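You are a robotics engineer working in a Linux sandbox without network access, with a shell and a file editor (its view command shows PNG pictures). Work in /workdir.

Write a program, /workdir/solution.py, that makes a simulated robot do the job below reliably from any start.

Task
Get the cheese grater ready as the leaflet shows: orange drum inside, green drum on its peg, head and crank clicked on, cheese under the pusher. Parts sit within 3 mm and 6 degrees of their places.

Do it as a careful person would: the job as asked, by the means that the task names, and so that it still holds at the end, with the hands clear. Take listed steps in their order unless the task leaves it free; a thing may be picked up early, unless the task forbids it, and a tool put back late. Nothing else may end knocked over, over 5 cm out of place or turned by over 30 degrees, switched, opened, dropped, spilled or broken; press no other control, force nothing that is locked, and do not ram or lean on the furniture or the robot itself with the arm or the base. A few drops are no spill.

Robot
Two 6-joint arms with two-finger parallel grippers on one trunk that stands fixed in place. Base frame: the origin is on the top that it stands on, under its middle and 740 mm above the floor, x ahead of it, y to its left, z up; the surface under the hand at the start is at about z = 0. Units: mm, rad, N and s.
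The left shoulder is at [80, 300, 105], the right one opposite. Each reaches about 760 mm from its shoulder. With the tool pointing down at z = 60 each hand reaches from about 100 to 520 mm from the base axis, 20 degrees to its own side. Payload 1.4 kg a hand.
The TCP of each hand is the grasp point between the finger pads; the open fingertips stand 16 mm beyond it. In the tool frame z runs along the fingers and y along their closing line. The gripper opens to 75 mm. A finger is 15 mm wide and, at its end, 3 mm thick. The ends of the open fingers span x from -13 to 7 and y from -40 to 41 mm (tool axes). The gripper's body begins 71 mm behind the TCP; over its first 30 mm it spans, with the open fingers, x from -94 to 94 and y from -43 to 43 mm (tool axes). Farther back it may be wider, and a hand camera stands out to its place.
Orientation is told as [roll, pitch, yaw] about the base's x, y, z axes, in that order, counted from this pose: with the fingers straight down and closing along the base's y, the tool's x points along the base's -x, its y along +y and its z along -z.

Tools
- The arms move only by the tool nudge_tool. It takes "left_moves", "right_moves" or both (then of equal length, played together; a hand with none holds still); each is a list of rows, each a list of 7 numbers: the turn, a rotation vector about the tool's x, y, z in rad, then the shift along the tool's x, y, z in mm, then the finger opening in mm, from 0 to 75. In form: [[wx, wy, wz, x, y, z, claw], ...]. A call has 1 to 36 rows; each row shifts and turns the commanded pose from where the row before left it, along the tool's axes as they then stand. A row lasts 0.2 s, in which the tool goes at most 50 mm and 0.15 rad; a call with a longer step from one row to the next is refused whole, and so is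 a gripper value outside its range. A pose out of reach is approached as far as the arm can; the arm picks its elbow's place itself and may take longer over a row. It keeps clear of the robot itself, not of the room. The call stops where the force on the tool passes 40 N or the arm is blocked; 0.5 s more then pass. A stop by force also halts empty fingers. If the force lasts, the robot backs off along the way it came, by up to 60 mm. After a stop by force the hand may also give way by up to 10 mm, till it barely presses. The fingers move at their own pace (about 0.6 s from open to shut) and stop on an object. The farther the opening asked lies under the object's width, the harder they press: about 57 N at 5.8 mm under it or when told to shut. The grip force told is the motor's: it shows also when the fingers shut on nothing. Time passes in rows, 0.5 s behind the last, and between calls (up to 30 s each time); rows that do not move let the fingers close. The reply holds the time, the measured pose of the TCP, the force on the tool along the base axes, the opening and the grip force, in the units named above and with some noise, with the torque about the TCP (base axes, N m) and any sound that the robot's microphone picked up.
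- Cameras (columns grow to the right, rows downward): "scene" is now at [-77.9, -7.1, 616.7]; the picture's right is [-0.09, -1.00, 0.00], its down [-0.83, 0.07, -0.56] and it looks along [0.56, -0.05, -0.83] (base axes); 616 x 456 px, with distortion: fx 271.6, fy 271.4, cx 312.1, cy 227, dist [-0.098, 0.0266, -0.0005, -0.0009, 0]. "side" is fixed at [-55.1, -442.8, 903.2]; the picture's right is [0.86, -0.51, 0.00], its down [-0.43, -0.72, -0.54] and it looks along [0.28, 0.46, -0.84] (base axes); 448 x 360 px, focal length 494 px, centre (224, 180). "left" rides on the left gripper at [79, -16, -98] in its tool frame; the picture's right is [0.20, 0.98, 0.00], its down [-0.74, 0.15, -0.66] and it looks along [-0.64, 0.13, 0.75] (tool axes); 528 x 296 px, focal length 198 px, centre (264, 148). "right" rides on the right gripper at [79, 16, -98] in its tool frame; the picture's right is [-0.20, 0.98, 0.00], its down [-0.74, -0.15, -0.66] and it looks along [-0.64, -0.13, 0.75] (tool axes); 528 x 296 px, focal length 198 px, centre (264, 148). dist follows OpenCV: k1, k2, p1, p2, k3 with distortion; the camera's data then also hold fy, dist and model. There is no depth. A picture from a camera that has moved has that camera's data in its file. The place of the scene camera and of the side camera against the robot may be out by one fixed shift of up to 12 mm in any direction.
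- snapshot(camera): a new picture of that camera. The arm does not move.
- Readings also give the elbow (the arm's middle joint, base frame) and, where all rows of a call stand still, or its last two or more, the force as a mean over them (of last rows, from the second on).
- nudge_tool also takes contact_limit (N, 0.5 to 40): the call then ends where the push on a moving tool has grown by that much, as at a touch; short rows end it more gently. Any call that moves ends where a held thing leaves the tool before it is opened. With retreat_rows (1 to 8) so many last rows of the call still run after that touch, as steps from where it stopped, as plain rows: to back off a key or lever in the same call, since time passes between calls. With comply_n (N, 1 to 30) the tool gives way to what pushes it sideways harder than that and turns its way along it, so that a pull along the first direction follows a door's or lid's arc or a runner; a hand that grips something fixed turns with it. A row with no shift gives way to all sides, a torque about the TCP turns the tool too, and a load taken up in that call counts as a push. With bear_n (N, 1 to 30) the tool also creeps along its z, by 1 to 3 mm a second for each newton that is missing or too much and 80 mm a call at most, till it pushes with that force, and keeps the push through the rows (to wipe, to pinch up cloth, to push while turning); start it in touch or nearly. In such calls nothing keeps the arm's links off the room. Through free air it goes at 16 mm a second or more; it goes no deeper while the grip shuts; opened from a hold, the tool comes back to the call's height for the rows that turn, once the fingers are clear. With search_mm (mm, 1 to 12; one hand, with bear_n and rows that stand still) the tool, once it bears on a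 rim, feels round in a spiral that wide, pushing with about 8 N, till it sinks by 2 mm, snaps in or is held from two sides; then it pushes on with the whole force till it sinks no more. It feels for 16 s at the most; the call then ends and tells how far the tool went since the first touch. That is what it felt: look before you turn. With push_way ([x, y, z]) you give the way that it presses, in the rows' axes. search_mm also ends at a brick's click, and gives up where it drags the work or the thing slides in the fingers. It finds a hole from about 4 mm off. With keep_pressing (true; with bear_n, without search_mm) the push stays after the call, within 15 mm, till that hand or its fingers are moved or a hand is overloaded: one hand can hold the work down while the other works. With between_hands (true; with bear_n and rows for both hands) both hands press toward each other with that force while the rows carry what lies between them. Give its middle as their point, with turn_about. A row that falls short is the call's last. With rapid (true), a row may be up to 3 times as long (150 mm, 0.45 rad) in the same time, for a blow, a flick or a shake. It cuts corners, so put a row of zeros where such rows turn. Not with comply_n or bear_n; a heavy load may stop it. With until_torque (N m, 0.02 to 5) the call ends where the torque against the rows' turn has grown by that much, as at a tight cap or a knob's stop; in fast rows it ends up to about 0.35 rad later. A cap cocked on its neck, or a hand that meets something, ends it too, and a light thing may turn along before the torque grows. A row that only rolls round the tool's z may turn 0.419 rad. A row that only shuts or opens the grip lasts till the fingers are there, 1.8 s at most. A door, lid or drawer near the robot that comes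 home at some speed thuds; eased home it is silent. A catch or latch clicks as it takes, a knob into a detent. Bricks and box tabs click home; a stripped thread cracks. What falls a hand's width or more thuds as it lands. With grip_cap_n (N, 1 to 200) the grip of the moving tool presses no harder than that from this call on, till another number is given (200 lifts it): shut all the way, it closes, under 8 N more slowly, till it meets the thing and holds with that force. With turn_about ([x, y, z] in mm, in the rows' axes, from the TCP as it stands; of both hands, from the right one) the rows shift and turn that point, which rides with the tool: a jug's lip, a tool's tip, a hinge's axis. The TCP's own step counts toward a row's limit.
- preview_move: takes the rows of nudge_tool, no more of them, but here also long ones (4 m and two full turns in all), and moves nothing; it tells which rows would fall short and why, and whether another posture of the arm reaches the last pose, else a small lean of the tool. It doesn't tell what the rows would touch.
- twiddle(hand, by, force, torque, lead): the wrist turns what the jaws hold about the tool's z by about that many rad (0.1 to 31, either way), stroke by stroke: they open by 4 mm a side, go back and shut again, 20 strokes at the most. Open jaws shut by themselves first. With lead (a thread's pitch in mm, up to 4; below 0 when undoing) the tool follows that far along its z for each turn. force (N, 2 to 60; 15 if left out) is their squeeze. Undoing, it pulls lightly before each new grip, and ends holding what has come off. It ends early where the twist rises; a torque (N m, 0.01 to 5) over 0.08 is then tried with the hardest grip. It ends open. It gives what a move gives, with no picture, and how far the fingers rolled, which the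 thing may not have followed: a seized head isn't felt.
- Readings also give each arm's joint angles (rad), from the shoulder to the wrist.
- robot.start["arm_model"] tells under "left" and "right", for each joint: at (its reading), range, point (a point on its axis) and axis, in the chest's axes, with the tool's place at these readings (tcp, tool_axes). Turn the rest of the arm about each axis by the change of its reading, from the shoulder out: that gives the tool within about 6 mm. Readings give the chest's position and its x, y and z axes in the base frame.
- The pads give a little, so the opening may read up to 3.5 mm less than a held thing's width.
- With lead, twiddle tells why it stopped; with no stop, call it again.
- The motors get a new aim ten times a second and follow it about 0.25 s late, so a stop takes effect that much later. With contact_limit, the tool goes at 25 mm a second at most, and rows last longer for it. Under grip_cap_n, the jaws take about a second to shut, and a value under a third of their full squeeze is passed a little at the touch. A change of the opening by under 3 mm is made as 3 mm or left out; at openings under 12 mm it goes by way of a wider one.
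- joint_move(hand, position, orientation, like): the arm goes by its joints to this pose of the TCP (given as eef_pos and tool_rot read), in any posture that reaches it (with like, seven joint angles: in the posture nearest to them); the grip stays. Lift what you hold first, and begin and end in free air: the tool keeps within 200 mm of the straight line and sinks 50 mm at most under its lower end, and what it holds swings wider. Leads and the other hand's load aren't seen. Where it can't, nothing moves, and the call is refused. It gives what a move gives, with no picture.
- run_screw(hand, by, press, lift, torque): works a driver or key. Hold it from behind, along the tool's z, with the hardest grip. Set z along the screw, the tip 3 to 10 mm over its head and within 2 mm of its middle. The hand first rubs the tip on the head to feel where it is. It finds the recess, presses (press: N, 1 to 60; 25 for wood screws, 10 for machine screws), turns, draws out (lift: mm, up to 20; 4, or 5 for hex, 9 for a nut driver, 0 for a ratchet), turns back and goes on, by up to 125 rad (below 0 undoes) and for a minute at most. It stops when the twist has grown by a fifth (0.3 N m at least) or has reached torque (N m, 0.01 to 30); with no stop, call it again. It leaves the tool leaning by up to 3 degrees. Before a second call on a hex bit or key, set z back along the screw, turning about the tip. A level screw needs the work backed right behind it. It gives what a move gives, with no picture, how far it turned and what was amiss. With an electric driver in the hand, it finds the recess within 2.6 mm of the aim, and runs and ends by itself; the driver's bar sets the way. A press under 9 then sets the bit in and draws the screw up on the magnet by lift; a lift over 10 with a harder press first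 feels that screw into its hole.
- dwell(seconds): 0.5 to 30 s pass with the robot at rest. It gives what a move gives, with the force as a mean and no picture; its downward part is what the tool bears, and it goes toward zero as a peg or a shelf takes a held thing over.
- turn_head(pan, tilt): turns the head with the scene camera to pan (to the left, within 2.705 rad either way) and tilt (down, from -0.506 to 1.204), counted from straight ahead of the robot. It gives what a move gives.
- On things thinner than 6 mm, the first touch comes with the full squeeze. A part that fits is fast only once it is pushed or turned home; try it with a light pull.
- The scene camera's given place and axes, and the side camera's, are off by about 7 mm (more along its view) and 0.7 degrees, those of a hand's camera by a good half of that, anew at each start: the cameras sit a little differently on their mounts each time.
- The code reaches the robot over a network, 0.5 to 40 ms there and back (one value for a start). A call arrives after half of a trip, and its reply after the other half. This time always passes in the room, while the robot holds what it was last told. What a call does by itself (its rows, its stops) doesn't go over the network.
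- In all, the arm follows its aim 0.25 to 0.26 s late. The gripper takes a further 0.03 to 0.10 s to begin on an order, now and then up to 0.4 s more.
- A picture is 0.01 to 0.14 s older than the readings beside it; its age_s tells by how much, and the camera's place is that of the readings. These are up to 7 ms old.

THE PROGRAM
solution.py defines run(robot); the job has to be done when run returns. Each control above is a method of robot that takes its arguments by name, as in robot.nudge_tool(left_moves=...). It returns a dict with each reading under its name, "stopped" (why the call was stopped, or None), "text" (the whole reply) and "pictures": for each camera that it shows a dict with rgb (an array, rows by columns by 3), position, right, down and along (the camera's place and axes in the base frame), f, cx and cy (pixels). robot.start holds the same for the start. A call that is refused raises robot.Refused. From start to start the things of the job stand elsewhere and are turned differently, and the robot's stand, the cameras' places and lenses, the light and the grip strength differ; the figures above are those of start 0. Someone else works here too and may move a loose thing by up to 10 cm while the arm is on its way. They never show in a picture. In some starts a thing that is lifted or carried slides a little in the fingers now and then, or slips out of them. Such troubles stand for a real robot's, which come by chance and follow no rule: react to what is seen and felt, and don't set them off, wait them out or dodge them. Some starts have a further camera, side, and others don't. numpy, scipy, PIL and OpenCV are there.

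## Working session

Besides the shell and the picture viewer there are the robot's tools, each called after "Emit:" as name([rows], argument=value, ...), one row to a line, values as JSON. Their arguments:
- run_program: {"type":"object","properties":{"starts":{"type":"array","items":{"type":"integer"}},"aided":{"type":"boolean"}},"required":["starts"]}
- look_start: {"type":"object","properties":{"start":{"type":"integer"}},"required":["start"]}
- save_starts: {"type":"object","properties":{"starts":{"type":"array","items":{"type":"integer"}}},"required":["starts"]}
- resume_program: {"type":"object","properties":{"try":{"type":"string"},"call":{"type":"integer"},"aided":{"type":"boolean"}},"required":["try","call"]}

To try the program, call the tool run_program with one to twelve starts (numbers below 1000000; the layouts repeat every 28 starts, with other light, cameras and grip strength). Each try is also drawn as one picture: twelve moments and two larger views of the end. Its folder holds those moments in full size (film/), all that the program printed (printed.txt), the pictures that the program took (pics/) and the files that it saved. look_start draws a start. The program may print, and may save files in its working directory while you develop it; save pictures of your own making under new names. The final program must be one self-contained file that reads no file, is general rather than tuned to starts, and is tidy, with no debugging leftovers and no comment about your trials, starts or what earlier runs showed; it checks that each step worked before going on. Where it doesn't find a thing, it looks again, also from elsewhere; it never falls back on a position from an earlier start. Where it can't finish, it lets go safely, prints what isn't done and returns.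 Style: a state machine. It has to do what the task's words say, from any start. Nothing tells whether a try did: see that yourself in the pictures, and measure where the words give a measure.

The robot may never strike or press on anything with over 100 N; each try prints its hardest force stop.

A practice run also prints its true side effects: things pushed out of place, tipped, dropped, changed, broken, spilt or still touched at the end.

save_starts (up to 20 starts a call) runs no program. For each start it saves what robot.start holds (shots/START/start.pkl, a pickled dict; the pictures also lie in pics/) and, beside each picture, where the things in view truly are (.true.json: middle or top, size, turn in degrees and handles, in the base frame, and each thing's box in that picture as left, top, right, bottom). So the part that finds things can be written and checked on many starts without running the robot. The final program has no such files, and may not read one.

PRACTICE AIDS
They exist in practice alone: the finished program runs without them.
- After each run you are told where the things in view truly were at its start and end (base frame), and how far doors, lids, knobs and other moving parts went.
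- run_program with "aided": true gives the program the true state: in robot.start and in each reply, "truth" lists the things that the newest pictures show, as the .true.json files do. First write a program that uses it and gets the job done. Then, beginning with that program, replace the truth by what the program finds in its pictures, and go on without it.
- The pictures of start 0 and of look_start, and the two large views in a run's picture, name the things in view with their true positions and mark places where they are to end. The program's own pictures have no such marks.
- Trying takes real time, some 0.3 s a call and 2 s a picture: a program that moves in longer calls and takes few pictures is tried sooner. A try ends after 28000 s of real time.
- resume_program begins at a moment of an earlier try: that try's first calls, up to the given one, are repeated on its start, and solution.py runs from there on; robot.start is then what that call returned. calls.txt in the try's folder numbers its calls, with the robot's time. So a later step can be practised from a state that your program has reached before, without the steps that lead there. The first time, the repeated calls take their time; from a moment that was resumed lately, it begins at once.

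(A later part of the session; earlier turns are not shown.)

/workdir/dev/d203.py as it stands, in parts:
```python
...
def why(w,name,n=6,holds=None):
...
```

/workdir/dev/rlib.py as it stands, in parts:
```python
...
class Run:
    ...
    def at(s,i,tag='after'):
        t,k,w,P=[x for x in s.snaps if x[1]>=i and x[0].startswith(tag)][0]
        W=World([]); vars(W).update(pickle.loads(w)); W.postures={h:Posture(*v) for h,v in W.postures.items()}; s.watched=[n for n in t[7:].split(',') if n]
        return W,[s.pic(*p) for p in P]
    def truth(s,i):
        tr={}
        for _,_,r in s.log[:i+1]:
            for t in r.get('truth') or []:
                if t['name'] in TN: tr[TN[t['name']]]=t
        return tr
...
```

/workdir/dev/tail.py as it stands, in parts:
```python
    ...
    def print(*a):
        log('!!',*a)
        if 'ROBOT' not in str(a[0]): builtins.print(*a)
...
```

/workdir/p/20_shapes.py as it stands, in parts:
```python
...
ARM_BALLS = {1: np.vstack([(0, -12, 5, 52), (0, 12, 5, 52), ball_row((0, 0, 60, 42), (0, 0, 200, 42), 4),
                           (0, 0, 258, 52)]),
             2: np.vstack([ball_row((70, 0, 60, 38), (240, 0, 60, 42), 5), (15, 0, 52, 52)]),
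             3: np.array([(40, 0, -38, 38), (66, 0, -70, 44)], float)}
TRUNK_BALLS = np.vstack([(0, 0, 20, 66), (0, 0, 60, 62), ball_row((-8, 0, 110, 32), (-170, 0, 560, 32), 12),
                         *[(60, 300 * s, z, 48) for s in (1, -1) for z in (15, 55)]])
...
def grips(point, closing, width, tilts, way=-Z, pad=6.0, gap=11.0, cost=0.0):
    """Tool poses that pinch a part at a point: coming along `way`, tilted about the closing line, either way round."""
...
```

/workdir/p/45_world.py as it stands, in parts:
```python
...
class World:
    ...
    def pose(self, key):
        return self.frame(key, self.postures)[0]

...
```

```bash
cd /workdir/dev; cat > e10.py <<'E'
from rlib import Run
import d203, numpy as np
np.set_printoptions(precision=2,suppress=True,linewidth=220)
r=Run(46,203); w,_=r.at(61)
print(w.pose('orange drum')); print(w.walls)
for i in (30,61,154,309):
    t=r.truth(i); print(i,{k:t['head'][k] for k in t['head'] if k!='box'})
print({k:v for k,v in r.truth(61)['orange drum'].items() if k!='box'})
d203.why(w,'orange drum',8)
E
OMP_NUM_THREADS=1 python3 e10.py; cat ../runs/045_start203/printed.txt; tail -15 ../runs/045_start203/calls.txt; sed -n 290,400p ../p/20_shapes.py
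```

```text
[[  0.99  -0.08  -0.14 144.81]
 [ -0.14  -0.01  -0.99 391.61]
 [  0.07   1.    -0.02  30.48]
 [  0.     0.     0.     1.  ]]
[678. 532.]
30 {'name': 'grater head', 'centre': [237.0, -54.0, 168.0], 'size': [86.0, 64.0, 141.0], 'yaw': -103.0, 'tilt': 2, 'foot_top_z': [97.0, 240.0]}
61 {'name': 'grater head', 'centre': [237.0, -54.0, 168.0], 'size': [86.0, 64.0, 141.0], 'yaw': -103.0, 'tilt': 2, 'foot_top_z': [97.0, 240.0]}
154 {'name': 'grater head', 'centre': [237.0, -54.0, 168.0], 'size': [86.0, 64.0, 141.0], 'yaw': -103.0, 'tilt': 2, 'foot_top_z': [97.0, 240.0]}
309 {'name': 'grater head', 'centre': [237.0, -54.0, 168.0], 'size': [86.0, 64.0, 141.0], 'yaw': -103.0, 'tilt': 2, 'foot_top_z': [97.0, 240.0]}
{'name': 'coarse drum', 'centre': [139.0, 330.0, 28.0], 'size': [58.0, 58.0, 121.0], 'yaw': -11.0, 'tilt': 91, 'foot_top_z': [-13.0, 69.0]}
-9.0 left 13 [ -6.   0. 109.] [-0.82  0.13 -0.56] [ 0.56 -0.06 -0.83] [ 0.08 -0.04 -0.06] wrist/things/robot/own/foot [160.  12.   8.  -9.   6.]
-10.2 left 13 [ -6.   0. 109.] [-0.64  0.11 -0.76] [ 0.75 -0.09 -0.65] [ 0.17  0.01 -0.01] wrist/things/robot/own/foot [135.  25.   6. -10.   4.]
-11.1 left 13 [ -5.44   0.   111.54] [-0.52  0.52 -0.68] [ 0.75 -0.09 -0.65] [0.19 0.02 0.  ] wrist/things/robot/own/foot [152.  10.   6. -11.   0.]
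-13.9 left 58 [-7.25  0.   -0.38] [-0.64 -0.32 -0.7 ] [ 0.75 -0.09 -0.65] [ 0.03 -0.06 -0.07] wrist/things/robot/own/foot [162. -14.  52.  19.   7.]
-14.2 left 13 [ -6.   0. 109.] [-0.43  0.08 -0.9 ] [ 0.89 -0.12 -0.43] [0.24 0.03 0.03] wrist/things/robot/own/foot [113.  29.   4. -14.   3.]
-14.4 left 54.4 [ 5.91  0.   53.96] [-0.44 -0.09 -0.89] [-0.89  0.12  0.43] [0.28 0.04 0.07] wrist/things/robot/own/foot [146.  13.   6. -14.  -3.]
-14.7 left 13 [ -5.44   0.   111.54] [-0.33  0.49 -0.81] [ 0.89 -0.12 -0.43] [0.26 0.04 0.05] wrist/things/robot/own/foot [139.  21.   4. -15. -10.]
-15.8 left 54.4 [ 5.91  0.   53.96] [-0.2  -0.13 -0.97] [-0.97  0.14  0.19] [0.35 0.11 0.15] wrist/things/robot/own/foot [117.  32.   5. -16.  -4.]
-7.7 right 13 [  3.86   0.   113.6 ] [-0.42  0.84 -0.35] [-0.56  0.06  0.83] [0.69 0.61 0.69] wrist/things/robot/own/foot [413.  -7.  -8.  74.   2.]
-7.7 right 13 [  3.86   0.   113.6 ] [-0.3   0.83 -0.47] [-0.75  0.09  0.65] [0.87 0.81 0.87] wrist/things/robot/own/foot [404.  15.  -8.  74.   1.]
-10.3 right 13 [  3.86   0.   113.6 ] [-0.17  0.81 -0.56] [-0.89  0.12  0.43] [1.07 1.04 1.03] wrist/things/robot/own/foot [397.  26. -10.  73.  -4.]
-19.5 right 54.4 [ 4.6   0.   58.86] [-0.4   0.72 -0.57] [-0.75  0.09  0.65] [0.3  0.58 0.07] wrist/things/robot/own/foot [494. -16. -19.  67.  -8.]
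-22.8 right 13 [  3.86   0.   113.6 ] [-0.01  0.79 -0.62] [-0.97  0.14  0.19] [1.1  1.19 1.  ] wrist/things/robot/own/foot [393.  26. -23.  72. -12.]
-23.2 right 54.4 [ 3.86  0.   59.6 ] [-0.3   0.83 -0.47] [-0.75  0.09  0.65] [0.75 0.83 0.67] wrist/things/robot/own/foot [457. -15. -23.  74. -21.]
-27.2 right 54.4 [ 4.6   0.   79.86] [-0.4   0.72 -0.57] [-0.75  0.09  0.65] [0.56 0.74 0.43] wrist/things/robot/own/foot [473. -18. -27.  70. -11.]
-27.8 right 54.4 [ 3.86  0.   80.6 ] [-0.3   0.83 -0.47] [-0.75  0.09  0.65] [0.87 0.82 0.84] wrist/things/robot/own/foot [437. -16. -28.  74. -11.]
set_aside: a pose is out of the right arm's reach
set_aside: stopped in row 23 (right hand): the held thing left the tool; the commanded pose is now the measured one
choose: no way to grip and place the orange drum
choose: no way to grip and place the orange drum
choose: no way to grip and place the orange drum
choose: no way to grip and place the orange drum
choose: no way to grip and place the orange drum
choose: no way to grip and place the orange drum
choose: no way to grip and place the orange drum
choose: no way to grip and place the orange drum
choose: no way to grip and place the orange drum
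choose: no way to grip and place the orange drum
choose: no way to grip and place the orange drum
choose: no way to grip and place the orange drum
Not done: orange drum, crank, cheese, pusher
672 1465.5 s nudge_tool
673 1465.5 s snapshot
674 1471.9 s nudge_tool
675 1472.0 s snapshot
676 1475.2 s nudge_tool
677 1475.3 s snapshot
678 1477.6 s nudge_tool
679 1477.7 s snapshot
680 1482.6 s nudge_tool
681 1482.6 s snapshot
682 1486.3 s nudge_tool
683 1486.3 s snapshot
684 1486.3 s snapshot
685 1486.3 s snapshot
686 1491.0 s nudge_tool
    prisms = [Prism(44, 34, 0, 40, HOPPER), cylinder(32, -43, 43, BARREL),
              Prism(51.1, 44.9, 80, HOPPER_TOP, HOPPER, wall=2.5)]
    tilts = range(-100, 101, 10)
    holds = grips((7.2, 0, 120), Y, 44.9, tilts, pad=2) + grips((7.2, 0, 120), X, 51.1, tilts, pad=2)
    holds += grips((7.2, 0, 104), Y, 44.9, (-110, -90, -70, 70, 90, 110), cost=1)
    holds += grips((7.2, 0, 14), Y, 35, (-150, -130, -110, -90, -70, 70, 90, 110, 130, 150), cost=1)
    holds += [grip for s in (1, -1) for grip in grips((25 * s, 0, 59.2), Y, 64, range(-60, 61, 20), -s * X, cost=2)]
    holds += grips((7.2, 0, 12), X, 45, (-150, -130, -110, 110, 130, 150), cost=1)
    rests = [SAME, turn("y", 90 * DEG), turn("y", -90 * DEG), turn("x", 87 * DEG), turn("x", -87 * DEG),
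             turn("x", math.pi)]
    return Shape(mesh, prisms, rests=rests, holds=filter(misses_barrel, holds), weight=1.5)


def drum_shape(colour):
    """A drum standing on its open end, with its axle on top."""
    profile = [(24, 85), (24, 15.5), (24, 0), (29.1, 0), (29.1, 15.5), (27.3, 15.5), (27.3, 89.3), (27.6, 92.3),
               (25, 95), (7.6, 95), (7.6, 105.3)]
    mesh = Mesh(lathe(profile, [GREY] + [colour] * 4 + [GREY] + [colour] * 4),
                lathe([(5.7, 105.35), (5.7, 119.6), (4.3, 121)], WHITE, n=12))
    tilts = range(-100, 101, 10)
    holds = grips((0, 0, 76), Y, 54.4, tilts) + grips((0, 0, 55), Y, 54.4, tilts)
    holds += grips((0, 0, 109), Y, 13, (-90, -65, -40, 40, 65, 90), gap=9, cost=8)
    if colour == ORANGE:
        holds += grips((0, 0, 3), Y, 58, (-65, -58, -52, -45, 45, 52, 58, 65), Z, pad=8, cost=0.3)
    return Shape(mesh, [cylinder(28.5, 0, 92.6), cylinder(7.8, 92.6, 121)], all_round(24), [SAME, turn("x", 91 * DEG)],
                 holds, weight=0.9)


def cup_shape():
    """It is held by its wall, between rim and base or, if it is upside down, across its base, which only just fits."""
    mesh = Mesh(lathe([(35.8, 0), (44.5, 58), (41.7, 58), (33, 3)], WHITE))
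    prisms = [cylinder(40.2, 0, 58, taper=0.15, wall=3), cylinder(36, 0, 3)]
    holds = grips((41.2, 0, 45), (1, 0, -0.15), 4.5, range(-75, 76, 15), gap=13)
    holds += grips((30, 0, 29), Z, 58, (-15, 0, 15), -X, cost=1)
    holds += grips((8, 0, 7), Y, 72, (-30, -15, 0, 15, 30), Z - X, pad=14, cost=4)
    return Shape(mesh, prisms, all_round(24), [SAME, turn("x", 81.4 * DEG), turn("x", math.pi)], holds, weight=0.5,
                 solid=Mesh(lathe([(35.8, 0), (44.5, 58)], WHITE)))


def pusher_shape():
    mesh = Mesh(block(43.2, 37.8, 0.3, 60, 1.5, WHITE), block(52, 46, 51, 64, 3.3, WHITE))
    tilts = range(-100, 101, 10)
    holds = grips((0, 0, 58), Y, 46, tilts, pad=4) + grips((0, 0, 58), X, 52, tilts, pad=4)
    for y, width, way in ((X, 42.8, Y), (Y, 37.8, X), (Z, 64, Y)):
        holds += grips((0, 0, 32), y, width, range(-180, 180, 15), way, gap=7, cost=1)
    rests = [SAME, turn("x", 85.5 * DEG), turn("y", 85 * DEG), turn("x", math.pi)]
    return Shape(mesh, [Prism(43, 38, 0, 53), Prism(52, 46, 53, 64)], all_round(2), rests, holds, weight=0.5)


def crank_shape():
    """The hub, whose socket faces down, and the arm with its knob."""
    knob = shift(65.3, 0, 0)
    mesh = Mesh(lathe([(6, 14), (6, 0), (13, 0), (13, 19.3)], WHITE, n=24),
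                stack([(66, 16.9, 0), (66, 16.9, 6.9)], WHITE, shift(42, 0, 0)),
                lathe([(7.8, 6.95), (10.8, 12), (10.8, 41), (7.8, 46)], RED, knob, 16))
    prisms = [cylinder(13, 0, 19.3), Prism(75, 17, 0, 7, shift(37.5, 0, 0)), cylinder(11, 0, 46, knob)]
    holds = [grip for T in all_round(12)[:6] for grip in grips((0, 0, 11.5), T[:3, 1], 26, range(-48, 49, 12), pad=9)]
    knob_hidden = [grip.pose[0, 0] < 0 and abs(grip.pose[0, 1]) > 0.1 for grip in holds]
    holds = [grip._replace(cost=grip.cost + 5 * hidden) for grip, hidden in zip(holds, knob_hidden)]
    holds += [grip for y in (X, Y) for grip in grips((65.3, 0, 28), y, 21.6, range(-135, 136, 15), pad=9, cost=1.0)]
    holds += grips((42, 0, 3.5), Y, 17, range(-40, 41, 20), Z, pad=9)
    holds += [grip for way in (Y, -Y) for grip in grips((34, 0, 3.5), Z, 7, range(-50, 51, 25), way, pad=11, cost=6)]
    rests = [SAME, turn("x", 90 * DEG), turn("x", -90 * DEG), turn("y", -159 * DEG)]
    return Shape(mesh, prisms, rests=rests, holds=holds, weight=0.3)


def cheese_shape():
    twins = np.tile(SAME, (24, 1, 1))
    twins[:, :3, :3] = Rotation.create_group("O").as_matrix()
    return Shape(Mesh(block(36, 36, 0, 36, 2, YELLOW)), [Prism(36, 36, 0, 36)], about((0, 0, 18), twins),
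                 holds=grips((0, 0, 31), Y, 36, range(-60, 61, 10), pad=10), weight=0.5, squeeze=3)


def leaflet_shape():
    slope = shift(0, -96, 2) @ turn("x", 60 * DEG) @ shift(0, 156, 0)
    return Shape(Mesh(stack([(422, 313, -3), (422, 313, 0)], PAPER, slope)), [Prism(440, 330, -170, 8, slope)],
                 solid=Mesh(stack([(420, 190, 0), (420, 190, 1)], PAPER)))


def board_shape():
    rim = [(680, 240, 6), (720, 280, 6), (720, 280, BOARD_TOP), (680, 240, BOARD_TOP), (680, 240, 6)]
    return Shape(Mesh(stack([(720, 280, 0), (720, 280, BOARD_TOP)], BEECH)), [Prism(720, 280, -20, BOARD_TOP)],
                 all_round(2), solid=Mesh(stack(rim, BEECH)))


SHAPES = {"stand": stand_shape(), "green drum": drum_shape(GREEN), "board": board_shape(),
          "orange drum": drum_shape(ORANGE), "head": head_shape(), "cheese": cheese_shape(), "leaflet": leaflet_shape(),
          "cup": cup_shape(), "crank": crank_shape(), "pusher": pusher_shape()}
SCENERY = ("board", "leaflet")
# Turns after which a part looks the same from afar, but not from close by.
LOOKALIKES = {"pusher": [turn("z", 90 * DEG)]}

# Where each part belongs, in the leaflet's order: on which part, its pose there, the way out (in that part's axes), its
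# own point that goes in first, how far it slides in, from how much farther out it comes straight, how far short of its
# place it is let go, how far short it may be left, the push that seats it, and how well it has to be aimed.
Seat = namedtuple("Seat", "host pose out tip depth lead short near push slack")
SEATS = {"cup": Seat("stand", RING @ shift(0, 0, 18), Z, (0, 0, 0), 8, 25, 0, 3.5, 3, 1.5),
         "green drum": Seat("stand", PEG @ shift(0, 0, 18), Z, (0, 0, 0), 23, 25, 0, 3.5, 6, 1.5),
         "head": Seat("stand", POST @ shift(0, 0, POST_TOP) @ inv(HOPPER), Z, (7.2, 0, 0), 23, 25, 0, 3, 30, 1.0),
         "orange drum": Seat("head", BARREL @ shift(0, 0, -59), -X, (0, 0, 92.6), 77, 45, 0, 7, 4, 1.5),
         "crank": Seat("head", BARREL @ shift(0, 0, 47.2), X, (0, 0, 0), 16, 25, 0, 3, 28, 1.0),
         "cheese": Seat("head", HOPPER @ shift(-0.6, 0, 84.5), Z, (0, 0, 0), 56.5, 25, 40.5, 12, 0, 1.2),
         "pusher": Seat("head", HOPPER @ shift(0, 0, 120.5), Z, (0, 0, 0), 20.5, 25, 3, 3.5, 0, 1.0)}
# The parts that click on, each with the part that has to be held against the push.
CLICK_ON = {"head": None, "crank": "orange drum"}
```

```bash
cd /workdir; cat p/70_skills.py p/80_job.py p/90_run.py | head -c 29000
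```

```text
# ---------------------------------------------------------------- looking and moving


class Observer(Body):
    """The robot with its picture of the world."""

    def __init__(self, robot):
        super().__init__(robot)
        self.world, self.doubted, self.locked = World(self.fixed_cameras), set(), set()
        self.world.follow(self.postures())

    def send(self, rows, **options):
        """Moves, and notes whether what the hands hold was heard to click on or to pop off."""
        try:
            super().send(rows, **options)
        finally:
            self.world.follow(self.postures())
            held = {name for name in self.world.local if self.world.parent[name] in HANDS}
            if "snap" in self.heard or "click" in self.heard:
                self.locked |= held
            elif "pop" in self.heard:
                self.locked -= held

    def misses(self, name, score, least):
        """Whether too few of a part's edges were found. One that sits in another part may be hidden by it."""
        return score.share < least and (score.count > 40 or self.world.parent[name] not in SHAPES)

    def look(self, cameras, watched=()):
        """Brings the world up to date. The watched parts have to be seen where they are thought to be."""
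        lost = []
        for chosen in (cameras, self.gains):
            pictures = self.pictures(chosen)
            self.world.follow(self.postures())
            for name in watched:
                if name in lost or not (self.world.carrier(name) and in_seat(self.world, name)):
                    reconsider(self.world, pictures, name, name in lost)
            scores = self.world.update(pictures, watched)
            self.doubted -= {name for name, score in scores.items() if score.share > FAIR_FIT}
            self.doubted |= {name for name, score in scores.items()
                             if name in SEATS and score.count > 40 and score.share < 0.2}
            lost = [name for name in watched if self.misses(name, scores[name], POOR_FIT)]
            if not lost:
                return
        self.doubted.update(lost)
        raise Trouble(f"the {lost[0]} is not where it was")

    def trim(self, hand):
        """After a move through free air: allows for what the joints fell short by."""
        arm = self.arms[hand]
        arm.find_aim()
        arm.trim = np.clip(arm.trim + 0.6 * (arm.goal - arm.q), -0.06, 0.06)

    def travel(self, hand, q, floor=0.0):
        """Takes an arm to a posture by a free way."""
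        arm, space = self.arms[hand], Space(self.world, hand)
        space.floor = max(space.floor, floor)
        corners = [arm.q, *space.route(arm.q, q, max(arm.width, arm.claw))]
        arm.find_aim()
        arm.trim = np.zeros(6)
        speed = 0.8 if len(space.load) else 1
        self.play({hand: np.vstack([paced(hand, leg, speed) for leg in zip(corners, corners[1:])])})
        self.trim(hand)
        arm.adrift = False

    def joints(self, hand, tools):
        q = Space(self.world, hand).joints_leaning(tools)
        if joint_room(q).min() < -0.03:
            raise Trouble(f"a pose is out of the {hand} arm's reach")
        return np.clip(q, JOINT_LOW + 0.015, JOINT_HIGH - 0.015)

    def glide(self, hand, tool, speed=0.35, touch=False):
        """Takes the tool to a pose in a straight line."""
        now = self.world.pose(hand)
        step = to_step(inv(now) @ tool)
        corners = self.joints(hand, np.array([now @ from_step(step * share) for share in np.linspace(0, 1, 6)]))
        self.play({hand: paced(hand, corners, speed)})
        if not touch:
            self.trim(hand)

    def draw(self, hand, offset, speed):
        """Shifts the tool by an offset, or by as much of it as is free and within reach."""
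        space, tools = Space(self.world, hand), shift(np.outer(np.linspace(0, 1, 13), offset)) @ self.world.pose(hand)
        q = space.joints_leaning(tools)
        room = space.clearance(q, self.arms[hand].width)
        free = (joint_room(q) > -0.02) & (room > min(0, room[0]) - 3)
        self.glide(hand, tools[np.cumprod(free[1:]).sum()], speed)

    def park(self, hand):
        if not is_parked(hand, self.arms[hand].q):
            self.travel(hand, PARKED * MIRROR[hand])

    def park_both(self):
        """An arm that is hemmed in by the other one gets a second turn after it."""
        with suppress(Trouble):
            self.park("left")
        self.park("right")
        self.park("left")

    def overview(self, variant):
        """Pictures of the whole table from all cameras; each variant looks from other places."""
        pictures, rng = [], np.random.default_rng(variant)
        self.park_both()
        for hand in HANDS:
            for k, q in enumerate(OVERVIEWS * MIRROR[hand]):
                elsewhere = rng.normal(size=6) * 40 / JOINT_LEVERS if variant else 0
                q = np.clip(q + elsewhere, JOINT_LOW + 0.1, JOINT_HIGH - 0.1)
                if Space(self.world, hand).clearance(q[None], OPEN)[0] > 14:
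                    self.arms[hand].claw = 14 if 0 < k < len(OVERVIEWS) - 1 else OPEN
                    with suppress(NoWay):
                        self.travel(hand, q, TALLEST_PART)
                        pictures += self.pictures([hand])
            self.park(hand)
        return pictures + self.pictures(self.fixed_cameras)

    def refresh(self, pictures):
        """Checks all things against an overview and searches it for those that have moved or are missing."""
        world = self.world
        scores = world.update(pictures, list(world.local.keys() - SCENERY))
        for name in SHAPES:
            if name in world.local.keys() - self.locked - {"leaflet"}:
                if self.misses(name, scores[name], POOR_FIT if world.parent[name] else FAIR_FIT):
                    world.forget(name)
        for name in SHAPES:
            if name not in world.local and not world.parent.get(name) and locate(world, pictures, name):
                world.accept(world.fit(pictures, world.family(name), first=0.3)[0])
                if in_seat(world, name):
                    world.attach(name, SEATS[name].host)
                if name in SEATS:
                    farthest = apply(world.pose(name), SHAPES[name].mesh.vertices)[:, :2].max(0)
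                    world.walls = np.maximum(world.walls, farthest + WALL_MARGIN)
        self.doubted = set()


# ---------------------------------------------------------------- handling the parts

LONG_STRIDE, SHORT_STRIDE = 13, 3


class Worker(Observer):
    """The robot with its skills: gripping, carrying, fitting and letting go."""

    def tool_for(self, move, T):
        """The tool's pose that puts the held part at T, with the hand turned about as planned."""
        held = inv(self.world.pose(move.hand)) @ self.world.pose(move.name)
        return SHAPES[move.name].twin_near(T, move.target @ move.grip.pose @ held) @ inv(held)

    def grip(self, move):
        """Brings the open fingers round a part by eye and shuts them."""
        name, hand, arm, shape = move.name, move.hand, self.arms[move.hand], SHAPES[move.name]

        def aim():
            if np.any(np.array(shape.mismatch(self.world.pose(name), move.source)) > (15, 0.2)):
                raise Trouble(f"the {name} has moved")
            return shape.twin_near(self.world.pose(name), move.source) @ move.grip.pose

        arm.claw = move.grip.opening
        self.travel(hand, self.joints(hand, aim() @ BACK))
        for back, leeway in ((BACK, (6, 3, 10)), (SAME, (2, 1.2, 2))):
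            for attempt in range(4):
                if attempt or back is BACK:
                    self.look([hand], [name])
                if (abs(inv(aim() @ back) @ self.world.pose(hand))[:3, 3] < leeway).all():
                    break
                self.glide(hand, aim() @ back)
        if (abs(inv(aim()) @ self.world.pose(hand))[:3, 3] > (6, 4, 6)).any():
            raise Trouble(f"the fingers do not get round the {name}")
        self.set_claw(hand, 0, shape.squeeze)
        self.world.loosen(name, spread(1.5 * DEG, 1))
        if not -min(5, 0.7 * move.grip.width) < arm.width - move.grip.width < 2.6:
            raise Trouble(f"the fingers missed the {name}")
        self.world.attach(name, hand)

    def carries(self, move):
        return self.world.carrier(move.name) == move.hand and self.arms[move.hand].width > 0.4 * move.grip.width

    def lift(self, move):
        """Takes up the gripped part's weight and raises it, or draws it out of its seat."""
        name, hand, arm = move.name, move.hand, self.arms[move.hand]
        up = Z * max(0, LIFT + move.source[2, 3] - SHAPES[name].twin_near(self.world.pose(name), move.source)[2, 3])
        if in_seat(self.world, name, 15):
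            distance = SEATS[name].depth + SEATS[name].lead - standing_out(self.world, name)[1]
            up = way_out(name, place_of(self.world, name)) * distance
        arm.force, arm.force_at = Z * SHAPES[name].weight, apply(self.world.local[name], SHAPES[name].mesh.centre)
        self.draw(hand, up, 0.25)
        self.world.loosen(name, spread(DEG, 0.5) * max(1, SHAPES[name].weight / 2))

    def put_down(self, move):
        """Lowers the held part, which hangs over its target, till it stands there."""
        for height, speed in ((10, 0.35), (-2.5, 0.12)):
            with suppress(Trouble):
                self.look([move.hand], [move.name])
            self.glide(move.hand, self.tool_for(move, shift(0, 0, height) @ move.target), speed, touch=height < 0)

    def sink(self, hand):
        """Lowers the hand till its load meets what lies below."""
        space, drops = Space(self.world, hand), np.arange(0, 400, 2)
        tools = shift(np.outer(drops, -Z)) @ self.world.pose(hand)
        touching = space.gaps(apply(tools, space.load[:, :3]), 0).min(1) < 0
        self.draw(hand, -Z * drops[touching.argmax()], 0.15)

    def relax(self, hands):
        """Takes the push off the hands and lets them rest where they are."""
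        for hand in hands:
            held = [name for name in self.world.local if self.world.carrier(name) == hand]
            self.arms[hand].force = Z * sum(SHAPES[name].weight for name in held)
        with suppress(Stopped):
            self.play({hand: [self.arms[hand].q] for hand in hands})

    def let_go(self, move):
        """Opens the fingers and backs off. Fingers that cannot open are first drawn up from where they are wedged."""
        name, hand, arm = move.name, move.hand, self.arms[move.hand]
        self.world.attach(name, SEATS[name].host if move.seated and in_seat(self.world, name) else None)
        self.relax([hand])
        for opening in (min(move.grip.width + 4, move.grip.opening), move.grip.opening):
            self.set_claw(hand, opening)
        if self.world.parent[name] and SEATS[name].short:
            self.world.local[name] = SEATS[name].pose
        self.world.loosen(name, spread(2 * DEG, 1.5))
        if arm.width < move.grip.opening - 10:
            self.set_claw(hand, max(arm.width - 1, 0))
            self.draw(hand, 20 * Z, 0.2)
        self.draw(hand, -STAND_OFF * self.world.pose(hand)[:3, 2], 0.4)

    def carry_stand(self, move, track):
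        """Carries the stand low along a track, holding it level, and sets it down at its end."""
        self.glide(move.hand, self.tool_for(move, shift(0, 0, STAND_LIFT) @ track[0]), 0.25)
        self.look([move.hand], ["stand"])
        tools = [self.tool_for(move, shift(0, 0, STAND_LIFT) @ T) for T in track]
        corners = self.joints(move.hand, np.array([self.world.pose(move.hand), *tools]))
        self.play({move.hand: paced(move.hand, corners, 0.7)})
        self.trim(move.hand)
        self.put_down(move)

    def tool_at_seat(self, move, distance):
        place = place_of(self.world, move.name)
        return self.tool_for(move, shift(way_out(move.name, place) * distance) @ place)

    def watch(self, move, eye):
        """Brings the free hand's camera to where it sees the seat's mouth from another side than a camera at `eye`."""
        seat, other, place = SEATS[move.name], OTHER[move.hand], place_of(self.world, move.name)
        out, end = way_out(move.name, place), self.tool_at_seat(move, seat.short)
        mouth = apply(place, seat.tip) + out * (seat.depth + 15)
        sight = unit(mouth - eye[:3, 3])
        busy = Space(self.world, move.hand).joints(np.array([end, end @ BACK]))
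        view = plan_view(self.world, other, mouth, [out, sight - out * (sight @ out)], busy)
        if view is not None:
            self.arms[other].claw = OPEN
            with suppress(NoWay):
                self.travel(other, view)

    def approach_seat(self, move):
        """Brings the held part before its seat."""
        seat = SEATS[move.name]
        self.travel(move.hand, self.joints(move.hand, self.tool_at_seat(move, seat.depth + seat.lead)))
        self.world.shake(move.name, CREEP, 1)

    def line_up(self, move):
        """Brings the held part just before the mouth of its seat, by eye."""
        seat = SEATS[move.name]
        for gap in (12, 9, 7, 6, 6):
            self.glide(move.hand, self.tool_at_seat(move, seat.depth + gap), 0.2)
            self.look(HANDS, [move.name, seat.host])
            aside, out = standing_out(self.world, move.name)
            if norm(aside) < seat.slack and out < seat.depth + 11:
                break

    def push(self, move, force, brace):
        """Sets the force with which the held part is pushed toward its seat and a bracing hand pushes back."""
        T, shape, tip = self.world.pose(move.name), SHAPES[move.name], SEATS[move.name].tip
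        out = way_out(move.name, place_of(self.world, move.name))
        point = apply(T, tip) + out * (out @ T[:3, :3] @ (shape.mesh.centre - tip))
        forces = {move.hand: Z * shape.weight - out * force, **({brace.hand: out * (force + 1)} if brace else {})}
        for hand, value in forces.items():
            self.arms[hand].force, self.arms[hand].force_at = value, apply(inv(self.world.pose(hand)), point)

    def wiggle(self, move, tool, radius):
        """Circles the held part across its way in, and twists it a little, about a pose of the tool."""
        tip = apply(self.world.pose(move.name), SEATS[move.name].tip)
        out, t = way_out(move.name, place_of(self.world, move.name)), np.linspace(0, 1, 34)
        steps = np.c_[np.outer(np.sin(17 * t) * 0.7 * DEG, out), apply(aligning(Z, out) @ turn("z", 24 * t), X)]
        steps *= np.interp(t, (0, 0.85, 1), (0, radius, 0))[:, None]
        self.play({move.hand: self.joints(move.hand, np.array([about(tip, from_step(step)) @ tool for step in steps]))})

    def feed(self, move, brace=None):
        """Slides the lined-up part in step by step. Where it sticks, it is wiggled and pushed harder.

        Tells whether it has got home or, if it is to slide home by its own weight, well into its seat.
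        """
        name, seat = move.name, SEATS[move.name]
        out, stride, force, stalls = standing_out(self.world, name)[1], LONG_STRIDE, 0, 0
        while stalls < 3:
            entered = out < seat.depth - 4
            goal = max(out - stride, min(out - 1, -2) if seat.push else seat.short)
            tool = self.tool_at_seat(move, goal)
            self.push(move, force, brace)
            with suppress(Stopped):
                self.glide(move.hand, tool, 0.12, touch=True)
                if stride == SHORT_STRIDE and name not in self.locked:
                    self.wiggle(move, tool, 1.5 if entered else 3 + stalls)
            if not self.carries(move):
                raise Trouble(f"the {name} has slipped out of the fingers")
            self.world.shake(name, CREEP, force / 10)
            self.look(HANDS, [name, seat.host])
            before, (aside, out) = out, standing_out(self.world, name)
            if name in self.locked if name in CLICK_ON else out < seat.short + 1.2 and (seat.push or norm(aside) < 1.2):
                return True
            if norm(aside) > 4.2 * seat.slack:
                return False
            stride = LONG_STRIDE if out < goal + 2 and not force else SHORT_STRIDE
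            if stride == LONG_STRIDE and not seat.push:
                self.trim(move.hand)
            if out > before - 1.2:
                most = seat.push if entered else min(seat.push, 4)
                force, stalls = min(most, 1.4 * force + 2.5), stalls + (force >= most)
        given_way = standing_out(self.world, brace.name)[1] if brace else 0
        return out + given_way < (seat.near - 0.5 if seat.push else seat.depth - 7)

    def insert(self, move, brace):
        """Lines the held part up and feeds it in till it is home, if need be anew and watched from another side."""
        other = OTHER[move.hand]
        self.look(HANDS, [move.name, SEATS[move.name].host])
        for attempt in range(5):
            if not can_still_seat(self.world, move):
                raise Trouble(f"the {move.name} has shifted too far in the fingers")
            if brace and standing_out(self.world, brace.name)[1] > 1.5:
                self.feed(brace)
                self.relax([other])
            if not brace and attempt in (2, 4):
                self.watch(move, self.world.pose(other) @ CAMERA[other])
            self.line_up(move)
            home = self.feed(move, brace)
            if SEATS[move.name].push:
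                self.relax([each.hand for each in (move, brace) if each])
            if home:
                return
        raise Trouble(f"the {move.name} does not go home")


# ---------------------------------------------------------------- the job

MOST_TROUBLES, MOST_MOVES = 14, 45


class Job:
    """The state machine: each state does its work and returns the next state."""

    def __init__(self, robot):
        self.worker = Worker(robot)
        self.move = self.brace = self.track = None
        self.placed, self.shunned = set(), {name: [] for name in SHAPES}
        self.troubles = self.moves = self.searches = 0

    @property
    def world(self):
        return self.worker.world

    def run(self):
        state = self.rise
        while state:
            try:
                state = state()
            except Trouble as trouble:
                self.troubles += 1
                self.world.cramped |= isinstance(trouble, NoWay)
                print(f"{state.__name__}: {trouble}")
                state = self.recover if self.troubles < MOST_TROUBLES + 3 else self.report

    def is_done(self, name):
        """Whether a part has clicked on or is seen to sit in its place."""
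        if name in self.worker.locked:
            return True
        if not in_seat(self.world, name) or name in CLICK_ON.keys() - self.placed:
            return False
        aside, out = standing_out(self.world, name)
        angle = SHAPES[name].mismatch(self.world.pose(name), place_of(self.world, name))[1]
        return out < SEATS[name].near and (name == "cheese" or norm(aside) < 4 and angle < 6 * DEG)

    def rise(self):
        """Lifts both hands straight up from between the things, leaning them outward to reach the height."""
        paths = {}
        for hand, arm in self.worker.arms.items():
            T = forward(hand, arm.q)
            axis = unit(cross(T[:3, 3] - BASE[hand][:3, 3], Z))
            tools = [about(T[:3, 3], from_step([*(axis * z / 400), 0, 0, z])) @ T for z in range(0, 121, 30)]
            paths[hand] = paced(hand, inverse(hand, np.array(tools)))
        self.worker.play(paths)
        return self.survey

    def survey(self):
        """Looks the table over. As long as something is missing, each new look is from other places."""
        pictures = self.worker.overview(self.searches)
        if "stand" in self.world.local:
            self.worker.refresh(pictures)
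        else:
            self.worker.world = find_everything(self.worker.fixed_cameras, pictures)
        missing = SHAPES.keys() - self.world.local.keys()
        self.searches = self.searches + 1 if missing else 0
        if missing:
            raise Trouble("not found: " + ", ".join(sorted(missing)))
        return self.choose

    def choose(self):
        """Decides on the next pick and place."""
        todo = [name for name in SEATS if not self.is_done(name)]
        self.move, self.moves = None, self.moves + 1
        if not todo or self.moves > MOST_MOVES or self.troubles >= MOST_TROUBLES:
            return self.finish
        if self.worker.doubted:
            return self.survey
        plan = StandPlan(None, [self.world.pose("stand")], [])
        if "head" in todo and site_cost(self.world, self.world.pose("stand")) > 3:
            plan = plan_stand(self.world)
        self.move, self.track = plan.move, plan.track
        in_the_way = plan.blockers or list(hemmed_in(self.world, todo, plan.track[-1]))
        if in_the_way:
            self.move = plan_or_make_room(self.world, in_the_way[0], self.shunned, plan.track)
        elif not plan.move:
            self.move = plan_or_make_room(self.world, todo[0], self.shunned)
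        return self.take

    def take(self):
        """Grips and lifts the chosen part and checks that it has come along."""
        self.worker.park(OTHER[self.move.hand])
        self.worker.grip(self.move)
        self.worker.lift(self.move)
        self.worker.look([self.move.hand], [self.move.name])
        return self.fit if self.move.seated else self.set_aside

    def set_aside(self):
        """Puts the held part on the table: the stand at its site, others out of the way or ready for a new grip."""
        worker, move = self.worker, self.move
        worker.park(OTHER[move.hand])
        if move.name == "stand":
            worker.carry_stand(move, self.track)
        else:
            worker.travel(move.hand, worker.joints(move.hand, worker.tool_for(move, shift(0, 0, LIFT) @ move.target)))
            worker.put_down(move)
        return self.release

    def fit(self):
        """Puts the held part into its seat, while the other hand watches or holds against the push."""
        worker, move = self.worker, self.move
        worker.approach_seat(move)
        if CLICK_ON.get(move.name):
            self.brace = plan_brace(self.world, CLICK_ON[move.name], OTHER[move.hand])
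            worker.grip(self.brace)
        else:
            worker.watch(move, worker.tool_at_seat(move, SEATS[move.name].short) @ CAMERA[move.hand])
        worker.insert(move, self.brace)
        self.placed.add(move.name)
        return self.release

    def release(self):
        """Lets go and checks that the part has stayed where it was put."""
        worker, move = self.worker, self.move
        worker.let_go(move)
        self.move = None
        if self.brace:
            worker.feed(self.brace)
            worker.let_go(self.brace)
            self.brace = None
        if move.target is not move.source:
            self.shunned[move.name].clear()
            self.world.cramped = False
        worker.look(HANDS, [move.name])
        return self.choose

    def recover(self):
        """Frees the hands after trouble. A part that is still held goes back to its old place or straight down."""
        worker, move, brace = self.worker, self.move, self.brace
        worker.relax(HANDS)
        if brace:
            self.brace = None
            worker.let_go(brace)
        if move:
            self.shunned[move.name].append((move.hand, move.grip))
            if worker.carries(move) and not (move.seated and self.is_done(move.name)):
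                if move.name in SEATS and move.target is not move.source and move.source[2, 3] < 90:
                    self.move = plan_return(self.world, move)
                    worker.lift(move)
                    return self.set_aside
                with suppress(Trouble):
                    worker.sink(move.hand)
            self.move = None
            worker.let_go(move)
        return self.survey if self.troubles < MOST_TROUBLES else self.finish

    def finish(self):
        self.worker.park_both()
        return self.report

    def report(self):
        todo = [name for name in SEATS if not self.is_done(name)]
        print("Not done: " + ", ".join(todo) if todo else "The grater is ready.")


def run(robot):
    Job(robot).run()
```

```bash
cd /workdir/dev; cat > e10.py <<'E'
from rlib import Run
import d203, numpy as np
from d203 import *
np.set_printoptions(precision=2,suppress=True,linewidth=220)
r=Run(46,203); w,_=r.at(61)
print(w.cramped)
d203.why(w,'orange drum',10,holds=grips((0, 0, 109), Y, 13, range(-90,91,5), gap=9, cost=8))
print(TRUNK_BALLS, ARM_BALLS)
E
OMP_NUM_THREADS=1 python3 e10.py; grep -n "def grips" -A22 ../p/20_shapes.py; cat cover.py
```

```text
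True
-8.7 left 13 [  5.64   0.   111.05] [-0.56  0.44 -0.7 ] [-0.75  0.09  0.65] [ 0.11 -0.02 -0.05] wrist/things/robot/own/foot [122.  -7.   6.  -9.   6.]
-8.7 left 13 [ -5.64   0.   111.05] [-0.56  0.44 -0.7 ] [-0.75  0.09  0.65] [ 0.11 -0.02 -0.05] wrist/things/robot/own/foot [122.  -7.   6.  -9.   6.]
-9.0 left 13 [ -6.   0. 109.] [-0.82  0.13 -0.56] [ 0.56 -0.06 -0.83] [ 0.08 -0.04 -0.06] wrist/things/robot/own/foot [160.  12.   8.  -9.   6.]
-9.0 left 13 [  6.   0. 109.] [-0.82  0.13 -0.56] [ 0.56 -0.06 -0.83] [ 0.08 -0.04 -0.06] wrist/things/robot/own/foot [160.  12.   8.  -9.   6.]
-9.4 left 13 [  5.44   0.   111.54] [-0.52  0.52 -0.68] [-0.75  0.09  0.65] [ 0.09 -0.04 -0.07] wrist/things/robot/own/foot [124.   2.   6.  -9.   5.]
-9.4 left 13 [ -5.44   0.   111.54] [-0.52  0.52 -0.68] [-0.75  0.09  0.65] [ 0.09 -0.04 -0.07] wrist/things/robot/own/foot [124.   2.   6.  -9.   5.]
-9.6 left 13 [ -5.98   0.   109.52] [-0.8   0.22 -0.56] [ 0.56 -0.06 -0.83] [ 0.08 -0.04 -0.06] wrist/things/robot/own/foot [161.   9.   8. -10.   5.]
-9.6 left 13 [  5.98   0.   109.52] [-0.8   0.22 -0.56] [ 0.56 -0.06 -0.83] [ 0.08 -0.04 -0.06] wrist/things/robot/own/foot [161.   9.   8. -10.   5.]
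-9.9 left 13 [  5.2   0.  112. ] [-0.49  0.59 -0.65] [-0.75  0.09  0.65] [ 0.08 -0.05 -0.08] wrist/things/robot/own/foot [126.  12.   6. -10.   5.]
-9.9 left 13 [ -5.2   0.  112. ] [-0.49  0.59 -0.65] [-0.75  0.09  0.65] [ 0.08 -0.05 -0.08] wrist/things/robot/own/foot [126.  12.   6. -10.   5.]
-7.6 right 13 [  4.24   0.   113.24] [-0.35  0.78 -0.52] [-0.75  0.09  0.65] [0.82 0.76 0.82] wrist/things/robot/own/foot [422.  21.  -8.  74.   1.]
-7.6 right 13 [  4.6    0.   112.86] [-0.4   0.72 -0.57] [-0.75  0.09  0.65] [0.78 0.73 0.75] wrist/things/robot/own/foot [441.  22.  -8.  73.   1.]
-7.6 right 13 [  4.91   0.   112.44] [-0.45  0.66 -0.61] [-0.75  0.09  0.65] [0.66 0.7  0.53] wrist/things/robot/own/foot [461.  21.  -8.  69.   1.]
-7.6 right 13 [  5.2   0.  112. ] [-0.49  0.59 -0.65] [-0.75  0.09  0.65] [0.4 0.5 0.2] wrist/things/robot/own/foot [481.  10.  -8.  61.   1.]
-7.6 right 13 [ -4.24   0.   113.24] [-0.35  0.78 -0.52] [-0.75  0.09  0.65] [0.82 0.76 0.82] wrist/things/robot/own/foot [422.  21.  -8.  74.   1.]
-7.6 right 13 [ -4.6    0.   112.86] [-0.4   0.72 -0.57] [-0.75  0.09  0.65] [0.78 0.73 0.75] wrist/things/robot/own/foot [441.  22.  -8.  73.   1.]
-7.6 right 13 [ -4.91   0.   112.44] [-0.45  0.66 -0.61] [-0.75  0.09  0.65] [0.66 0.7  0.53] wrist/things/robot/own/foot [461.  21.  -8.  69.   1.]
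-7.6 right 13 [ -5.2   0.  112. ] [-0.49  0.59 -0.65] [-0.75  0.09  0.65] [0.4 0.5 0.2] wrist/things/robot/own/foot [481.  10.  -8.  61.   1.]
-7.7 right 13 [  3.86   0.   113.6 ] [-0.42  0.84 -0.35] [-0.56  0.06  0.83] [0.69 0.61 0.69] wrist/things/robot/own/foot [413.  -7.  -8.  74.   2.]
-7.7 right 13 [  3.86   0.   113.6 ] [-0.3   0.83 -0.47] [-0.75  0.09  0.65] [0.87 0.81 0.87] wrist/things/robot/own/foot [404.  15.  -8.  74.   1.]
[[   0.      0.     20.     66.  ]
 [   0.      0.     60.     62.  ]
 [  -8.      0.    110.     32.  ]
 [ -22.73    0.    150.91   32.  ]
 [ -37.45    0.    191.82   32.  ]
 [ -52.18    0.    232.73   32.  ]
 [ -66.91    0.    273.64   32.  ]
 [ -81.64    0.    314.55   32.  ]
 [ -96.36    0.    355.45   32.  ]
 [-111.09    0.    396.36   32.  ]
 [-125.82    0.    437.27   32.  ]
 [-140.55    0.    478.18   32.  ]
 [-155.27    0.    519.09   32.  ]
 [-170.      0.    560.     32.  ]
 [  60.    300.     15.     48.  ]
 [  60.    300.     55.     48.  ]
 [  60.   -300.     15.     48.  ]
 [  60.   -300.     55.     48.  ]] {1: array([[  0.  , -12.  ,   5.  ,  52.  ],
       [  0.  ,  12.  ,   5.  ,  52.  ],
       [  0.  ,   0.  ,  60.  ,  42.  ],
       [  0.  ,   0.  , 106.67,  42.  ],
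       [  0.  ,   0.  , 153.33,  42.  ],
       [  0.  ,   0.  , 200.  ,  42.  ],
       [  0.  ,   0.  , 258.  ,  52.  ]]), 2: array([[ 70. ,   0. ,  60. ,  38. ],
       [112.5,   0. ,  60. ,  39. ],
       [155. ,   0. ,  60. ,  40. ],
       [197.5,   0. ,  60. ,  41. ],
       [240. ,   0. ,  60. ,  42. ],
       [ 15. ,   0. ,  52. ,  52. ]]), 3: array([[ 40.,   0., -38.,  38.],
       [ 66.,   0., -70.,  44.]])}
192:def grips(point, closing, width, tilts, way=-Z, pad=6.0, gap=11.0, cost=0.0):
193-    """Tool poses that pinch a part at a point: coming along `way`, tilted about the closing line, either way round."""
194-    found = []
195-    for y in (unit(closing), -unit(closing)):
196-        T = shift(point)
197-        T[:3, :3] = np.column_stack([unit(cross(y, way)), y, cross(unit(cross(y, way)), y)])
198-        found += [Grip(T @ turn("y", tilt * DEG) @ shift(0, 0, -pad), width, min(OPEN, width + 2 * gap),
199-                       cost + 0.4 * min(1, (tilt / 90) ** 2)) for tilt in tilts]
200-    return found
201-
202-
203-class Shape:
204-    """A part as cameras and planner know it: its twins (turns that leave it the same), rests and grips."""
205-
206-    def __init__(self, mesh, prisms, twins=SAME[None], rests=(SAME,), holds=(), weight=0.0, solid=None, squeeze=200):
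207-        self.mesh, self.solid, self.prisms, self.twins, self.weight = mesh, solid or mesh, prisms, twins, weight
208-        self.squeeze = squeeze
209-        self.round = len(twins) > 4 and np.allclose(twins[:, 2, 2], 1)
210-        self.rests = [self.laid(R) for R in rests]
211-        self.leans = [self.laid(turn("x", 0.8) @ R) for R in all_round(math.ceil(4 / len(twins)))]
212-        self.points = self.spread(np.vstack([mesh.vertices, mesh.surface_samples(300)[0]]), 48)
213-        self.grips = []
214-        for grip in filter(self.fits, holds):
"""where can a dropped part not be gripped? cover.py N [seeds file]"""
from fake import *
J={}
def valid(w,n,T):
    sh=SHAPES[n]; B=w.pose('board'); c=apply(T,sh.mesh.centre); T=shift(*c[:2],0)@sh.laid(shift(-T[:3,3])@T)
    P=np.vstack([sh.mesh.vertices,sh.mesh.surface_samples(200)[0]])
    e=lambda p:Prism.beyond(*(abs(apply(inv(B),np.atleast_2d(p)))-SHAPES['board'].mesh.half).T[:2])
    Q=apply(T,P)
    if e(c)[0]<-4: T=shift(0,0,12)@T
    elif (e(Q[Q[:,2]<12])<0).any(): return 'edge'
    Q=apply(T,P)
    for o in w.local:
        if o not in(n,'board') and SHAPES[o].distance(w.pose(o),Q).min()<(-6 if o=='leaflet' else 0): return o
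    low=Q[Q[:,2]<4]; A=lambda Q:np.c_[Q[:,0],abs(Q[:,1]),Q[:,2]+20]
    if (Q[:,:2]>w.walls).any() or Q[:,1].min()<-600 or c[0]<-40: return 'wall'
    if ARM_FOOT.distance(BASE['left'],A(low)).min(initial=9)<-8 or norm(A(Q)[:,:2]-(60,300)).min()<42 or norm(Q[:,:2]).min()<58: return 'foot'
    return T
def case(seed):
    rng=np.random.default_rng(seed); s=seed%28
    if s not in J: J[s]=Job(R(s))
    j=J[s]; w=world_of(s,j.worker.fixed_cameras); w.follow(j.worker.postures())
    w.put('stand',shift(w.pose('board')[0,3]-8,rng.uniform(-50,10),12)@turn('z',-103*DEG),spread(0,0))
    k=rng.choice(7,p=np.array([1.7,1.1,1.7,2.1,1.4,1,1.4])/10.4); names=list(SEATS); n=names[k]
    for m in names[:k]: w.put(m,place_of(w,m),spread(0,0))
    for m in names[k+1:]:
        if SHAPES['stand'].distance(w.pose('stand'),part_balls(m,w.pose(m))[:,:3]).min()<20: w.put(m,shift(300+40*names.index(m),-900,0),spread(0,0))
    sh=SHAPES[n]
    while True:
        r=rng.integers(len(sh.rests)) if 'drum' not in n else 1
        T=valid(w,n,shift(rng.normal(300,120),rng.normal(0,260),0)@turn('z',rng.uniform(0,7))@sh.rests[r])
        if not isinstance(T,str): break
    if 'drum' in n:
        d=unit(cross(T[:3,2],Z))*rng.choice([-3,3]); T0=T
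        for i in range(int(rng.uniform(0,100))):
            T2=valid(w,n,shift(d*i)@T0)
            if not isinstance(T2,str): T=T2
            elif T2!='edge' or sh.bottom(T)<5: break
    w.put(n,T,spread(0,0)); return j,w,n,r
def test(seed):
    j,w,n,r=case(seed); T=w.pose(n)
    w.cramped=bool(os.environ.get('T')); gone={m:None for m in SEATS if m!=n and not in_seat(w,m) and os.environ.get('C') and SHAPES[n].distance(T,part_balls(m,w.pose(m))[:,:3]).min()<float(os.environ['C'])}
    c=min(grip_costs(lone_space(w,h).but(**gone),n,T[None])[0].min() for h in HANDS)
    return seed,n,r,apply(T,SHAPES[n].mesh.centre),c,w.walls
if __name__=='__main__':
    seeds=range(int(sys.argv[1])) if sys.argv[1].isdigit() else [r[0] for r in pickle.load(open(sys.argv[1],'rb')) if r[4]==np.inf]
    res=Pool(2).map(test,seeds,8)
    if sys.argv[1].isdigit(): pickle.dump(res,open('cover.pkl','wb'))
    for n in SEATS:
        rs=[r for r in res if r[1]==n]; bad=[r for r in rs if r[4]==np.inf]
        print(n,len(bad),'/',len(rs),' '.join(f'{r[0]}:r{r[2]}({r[3][0]:.0f},{r[3][1]:.0f})' for r in sorted(bad,key=lambda r:r[3][0])))
    print('total',sum(r[4]==np.inf for r in res),len(res))
```

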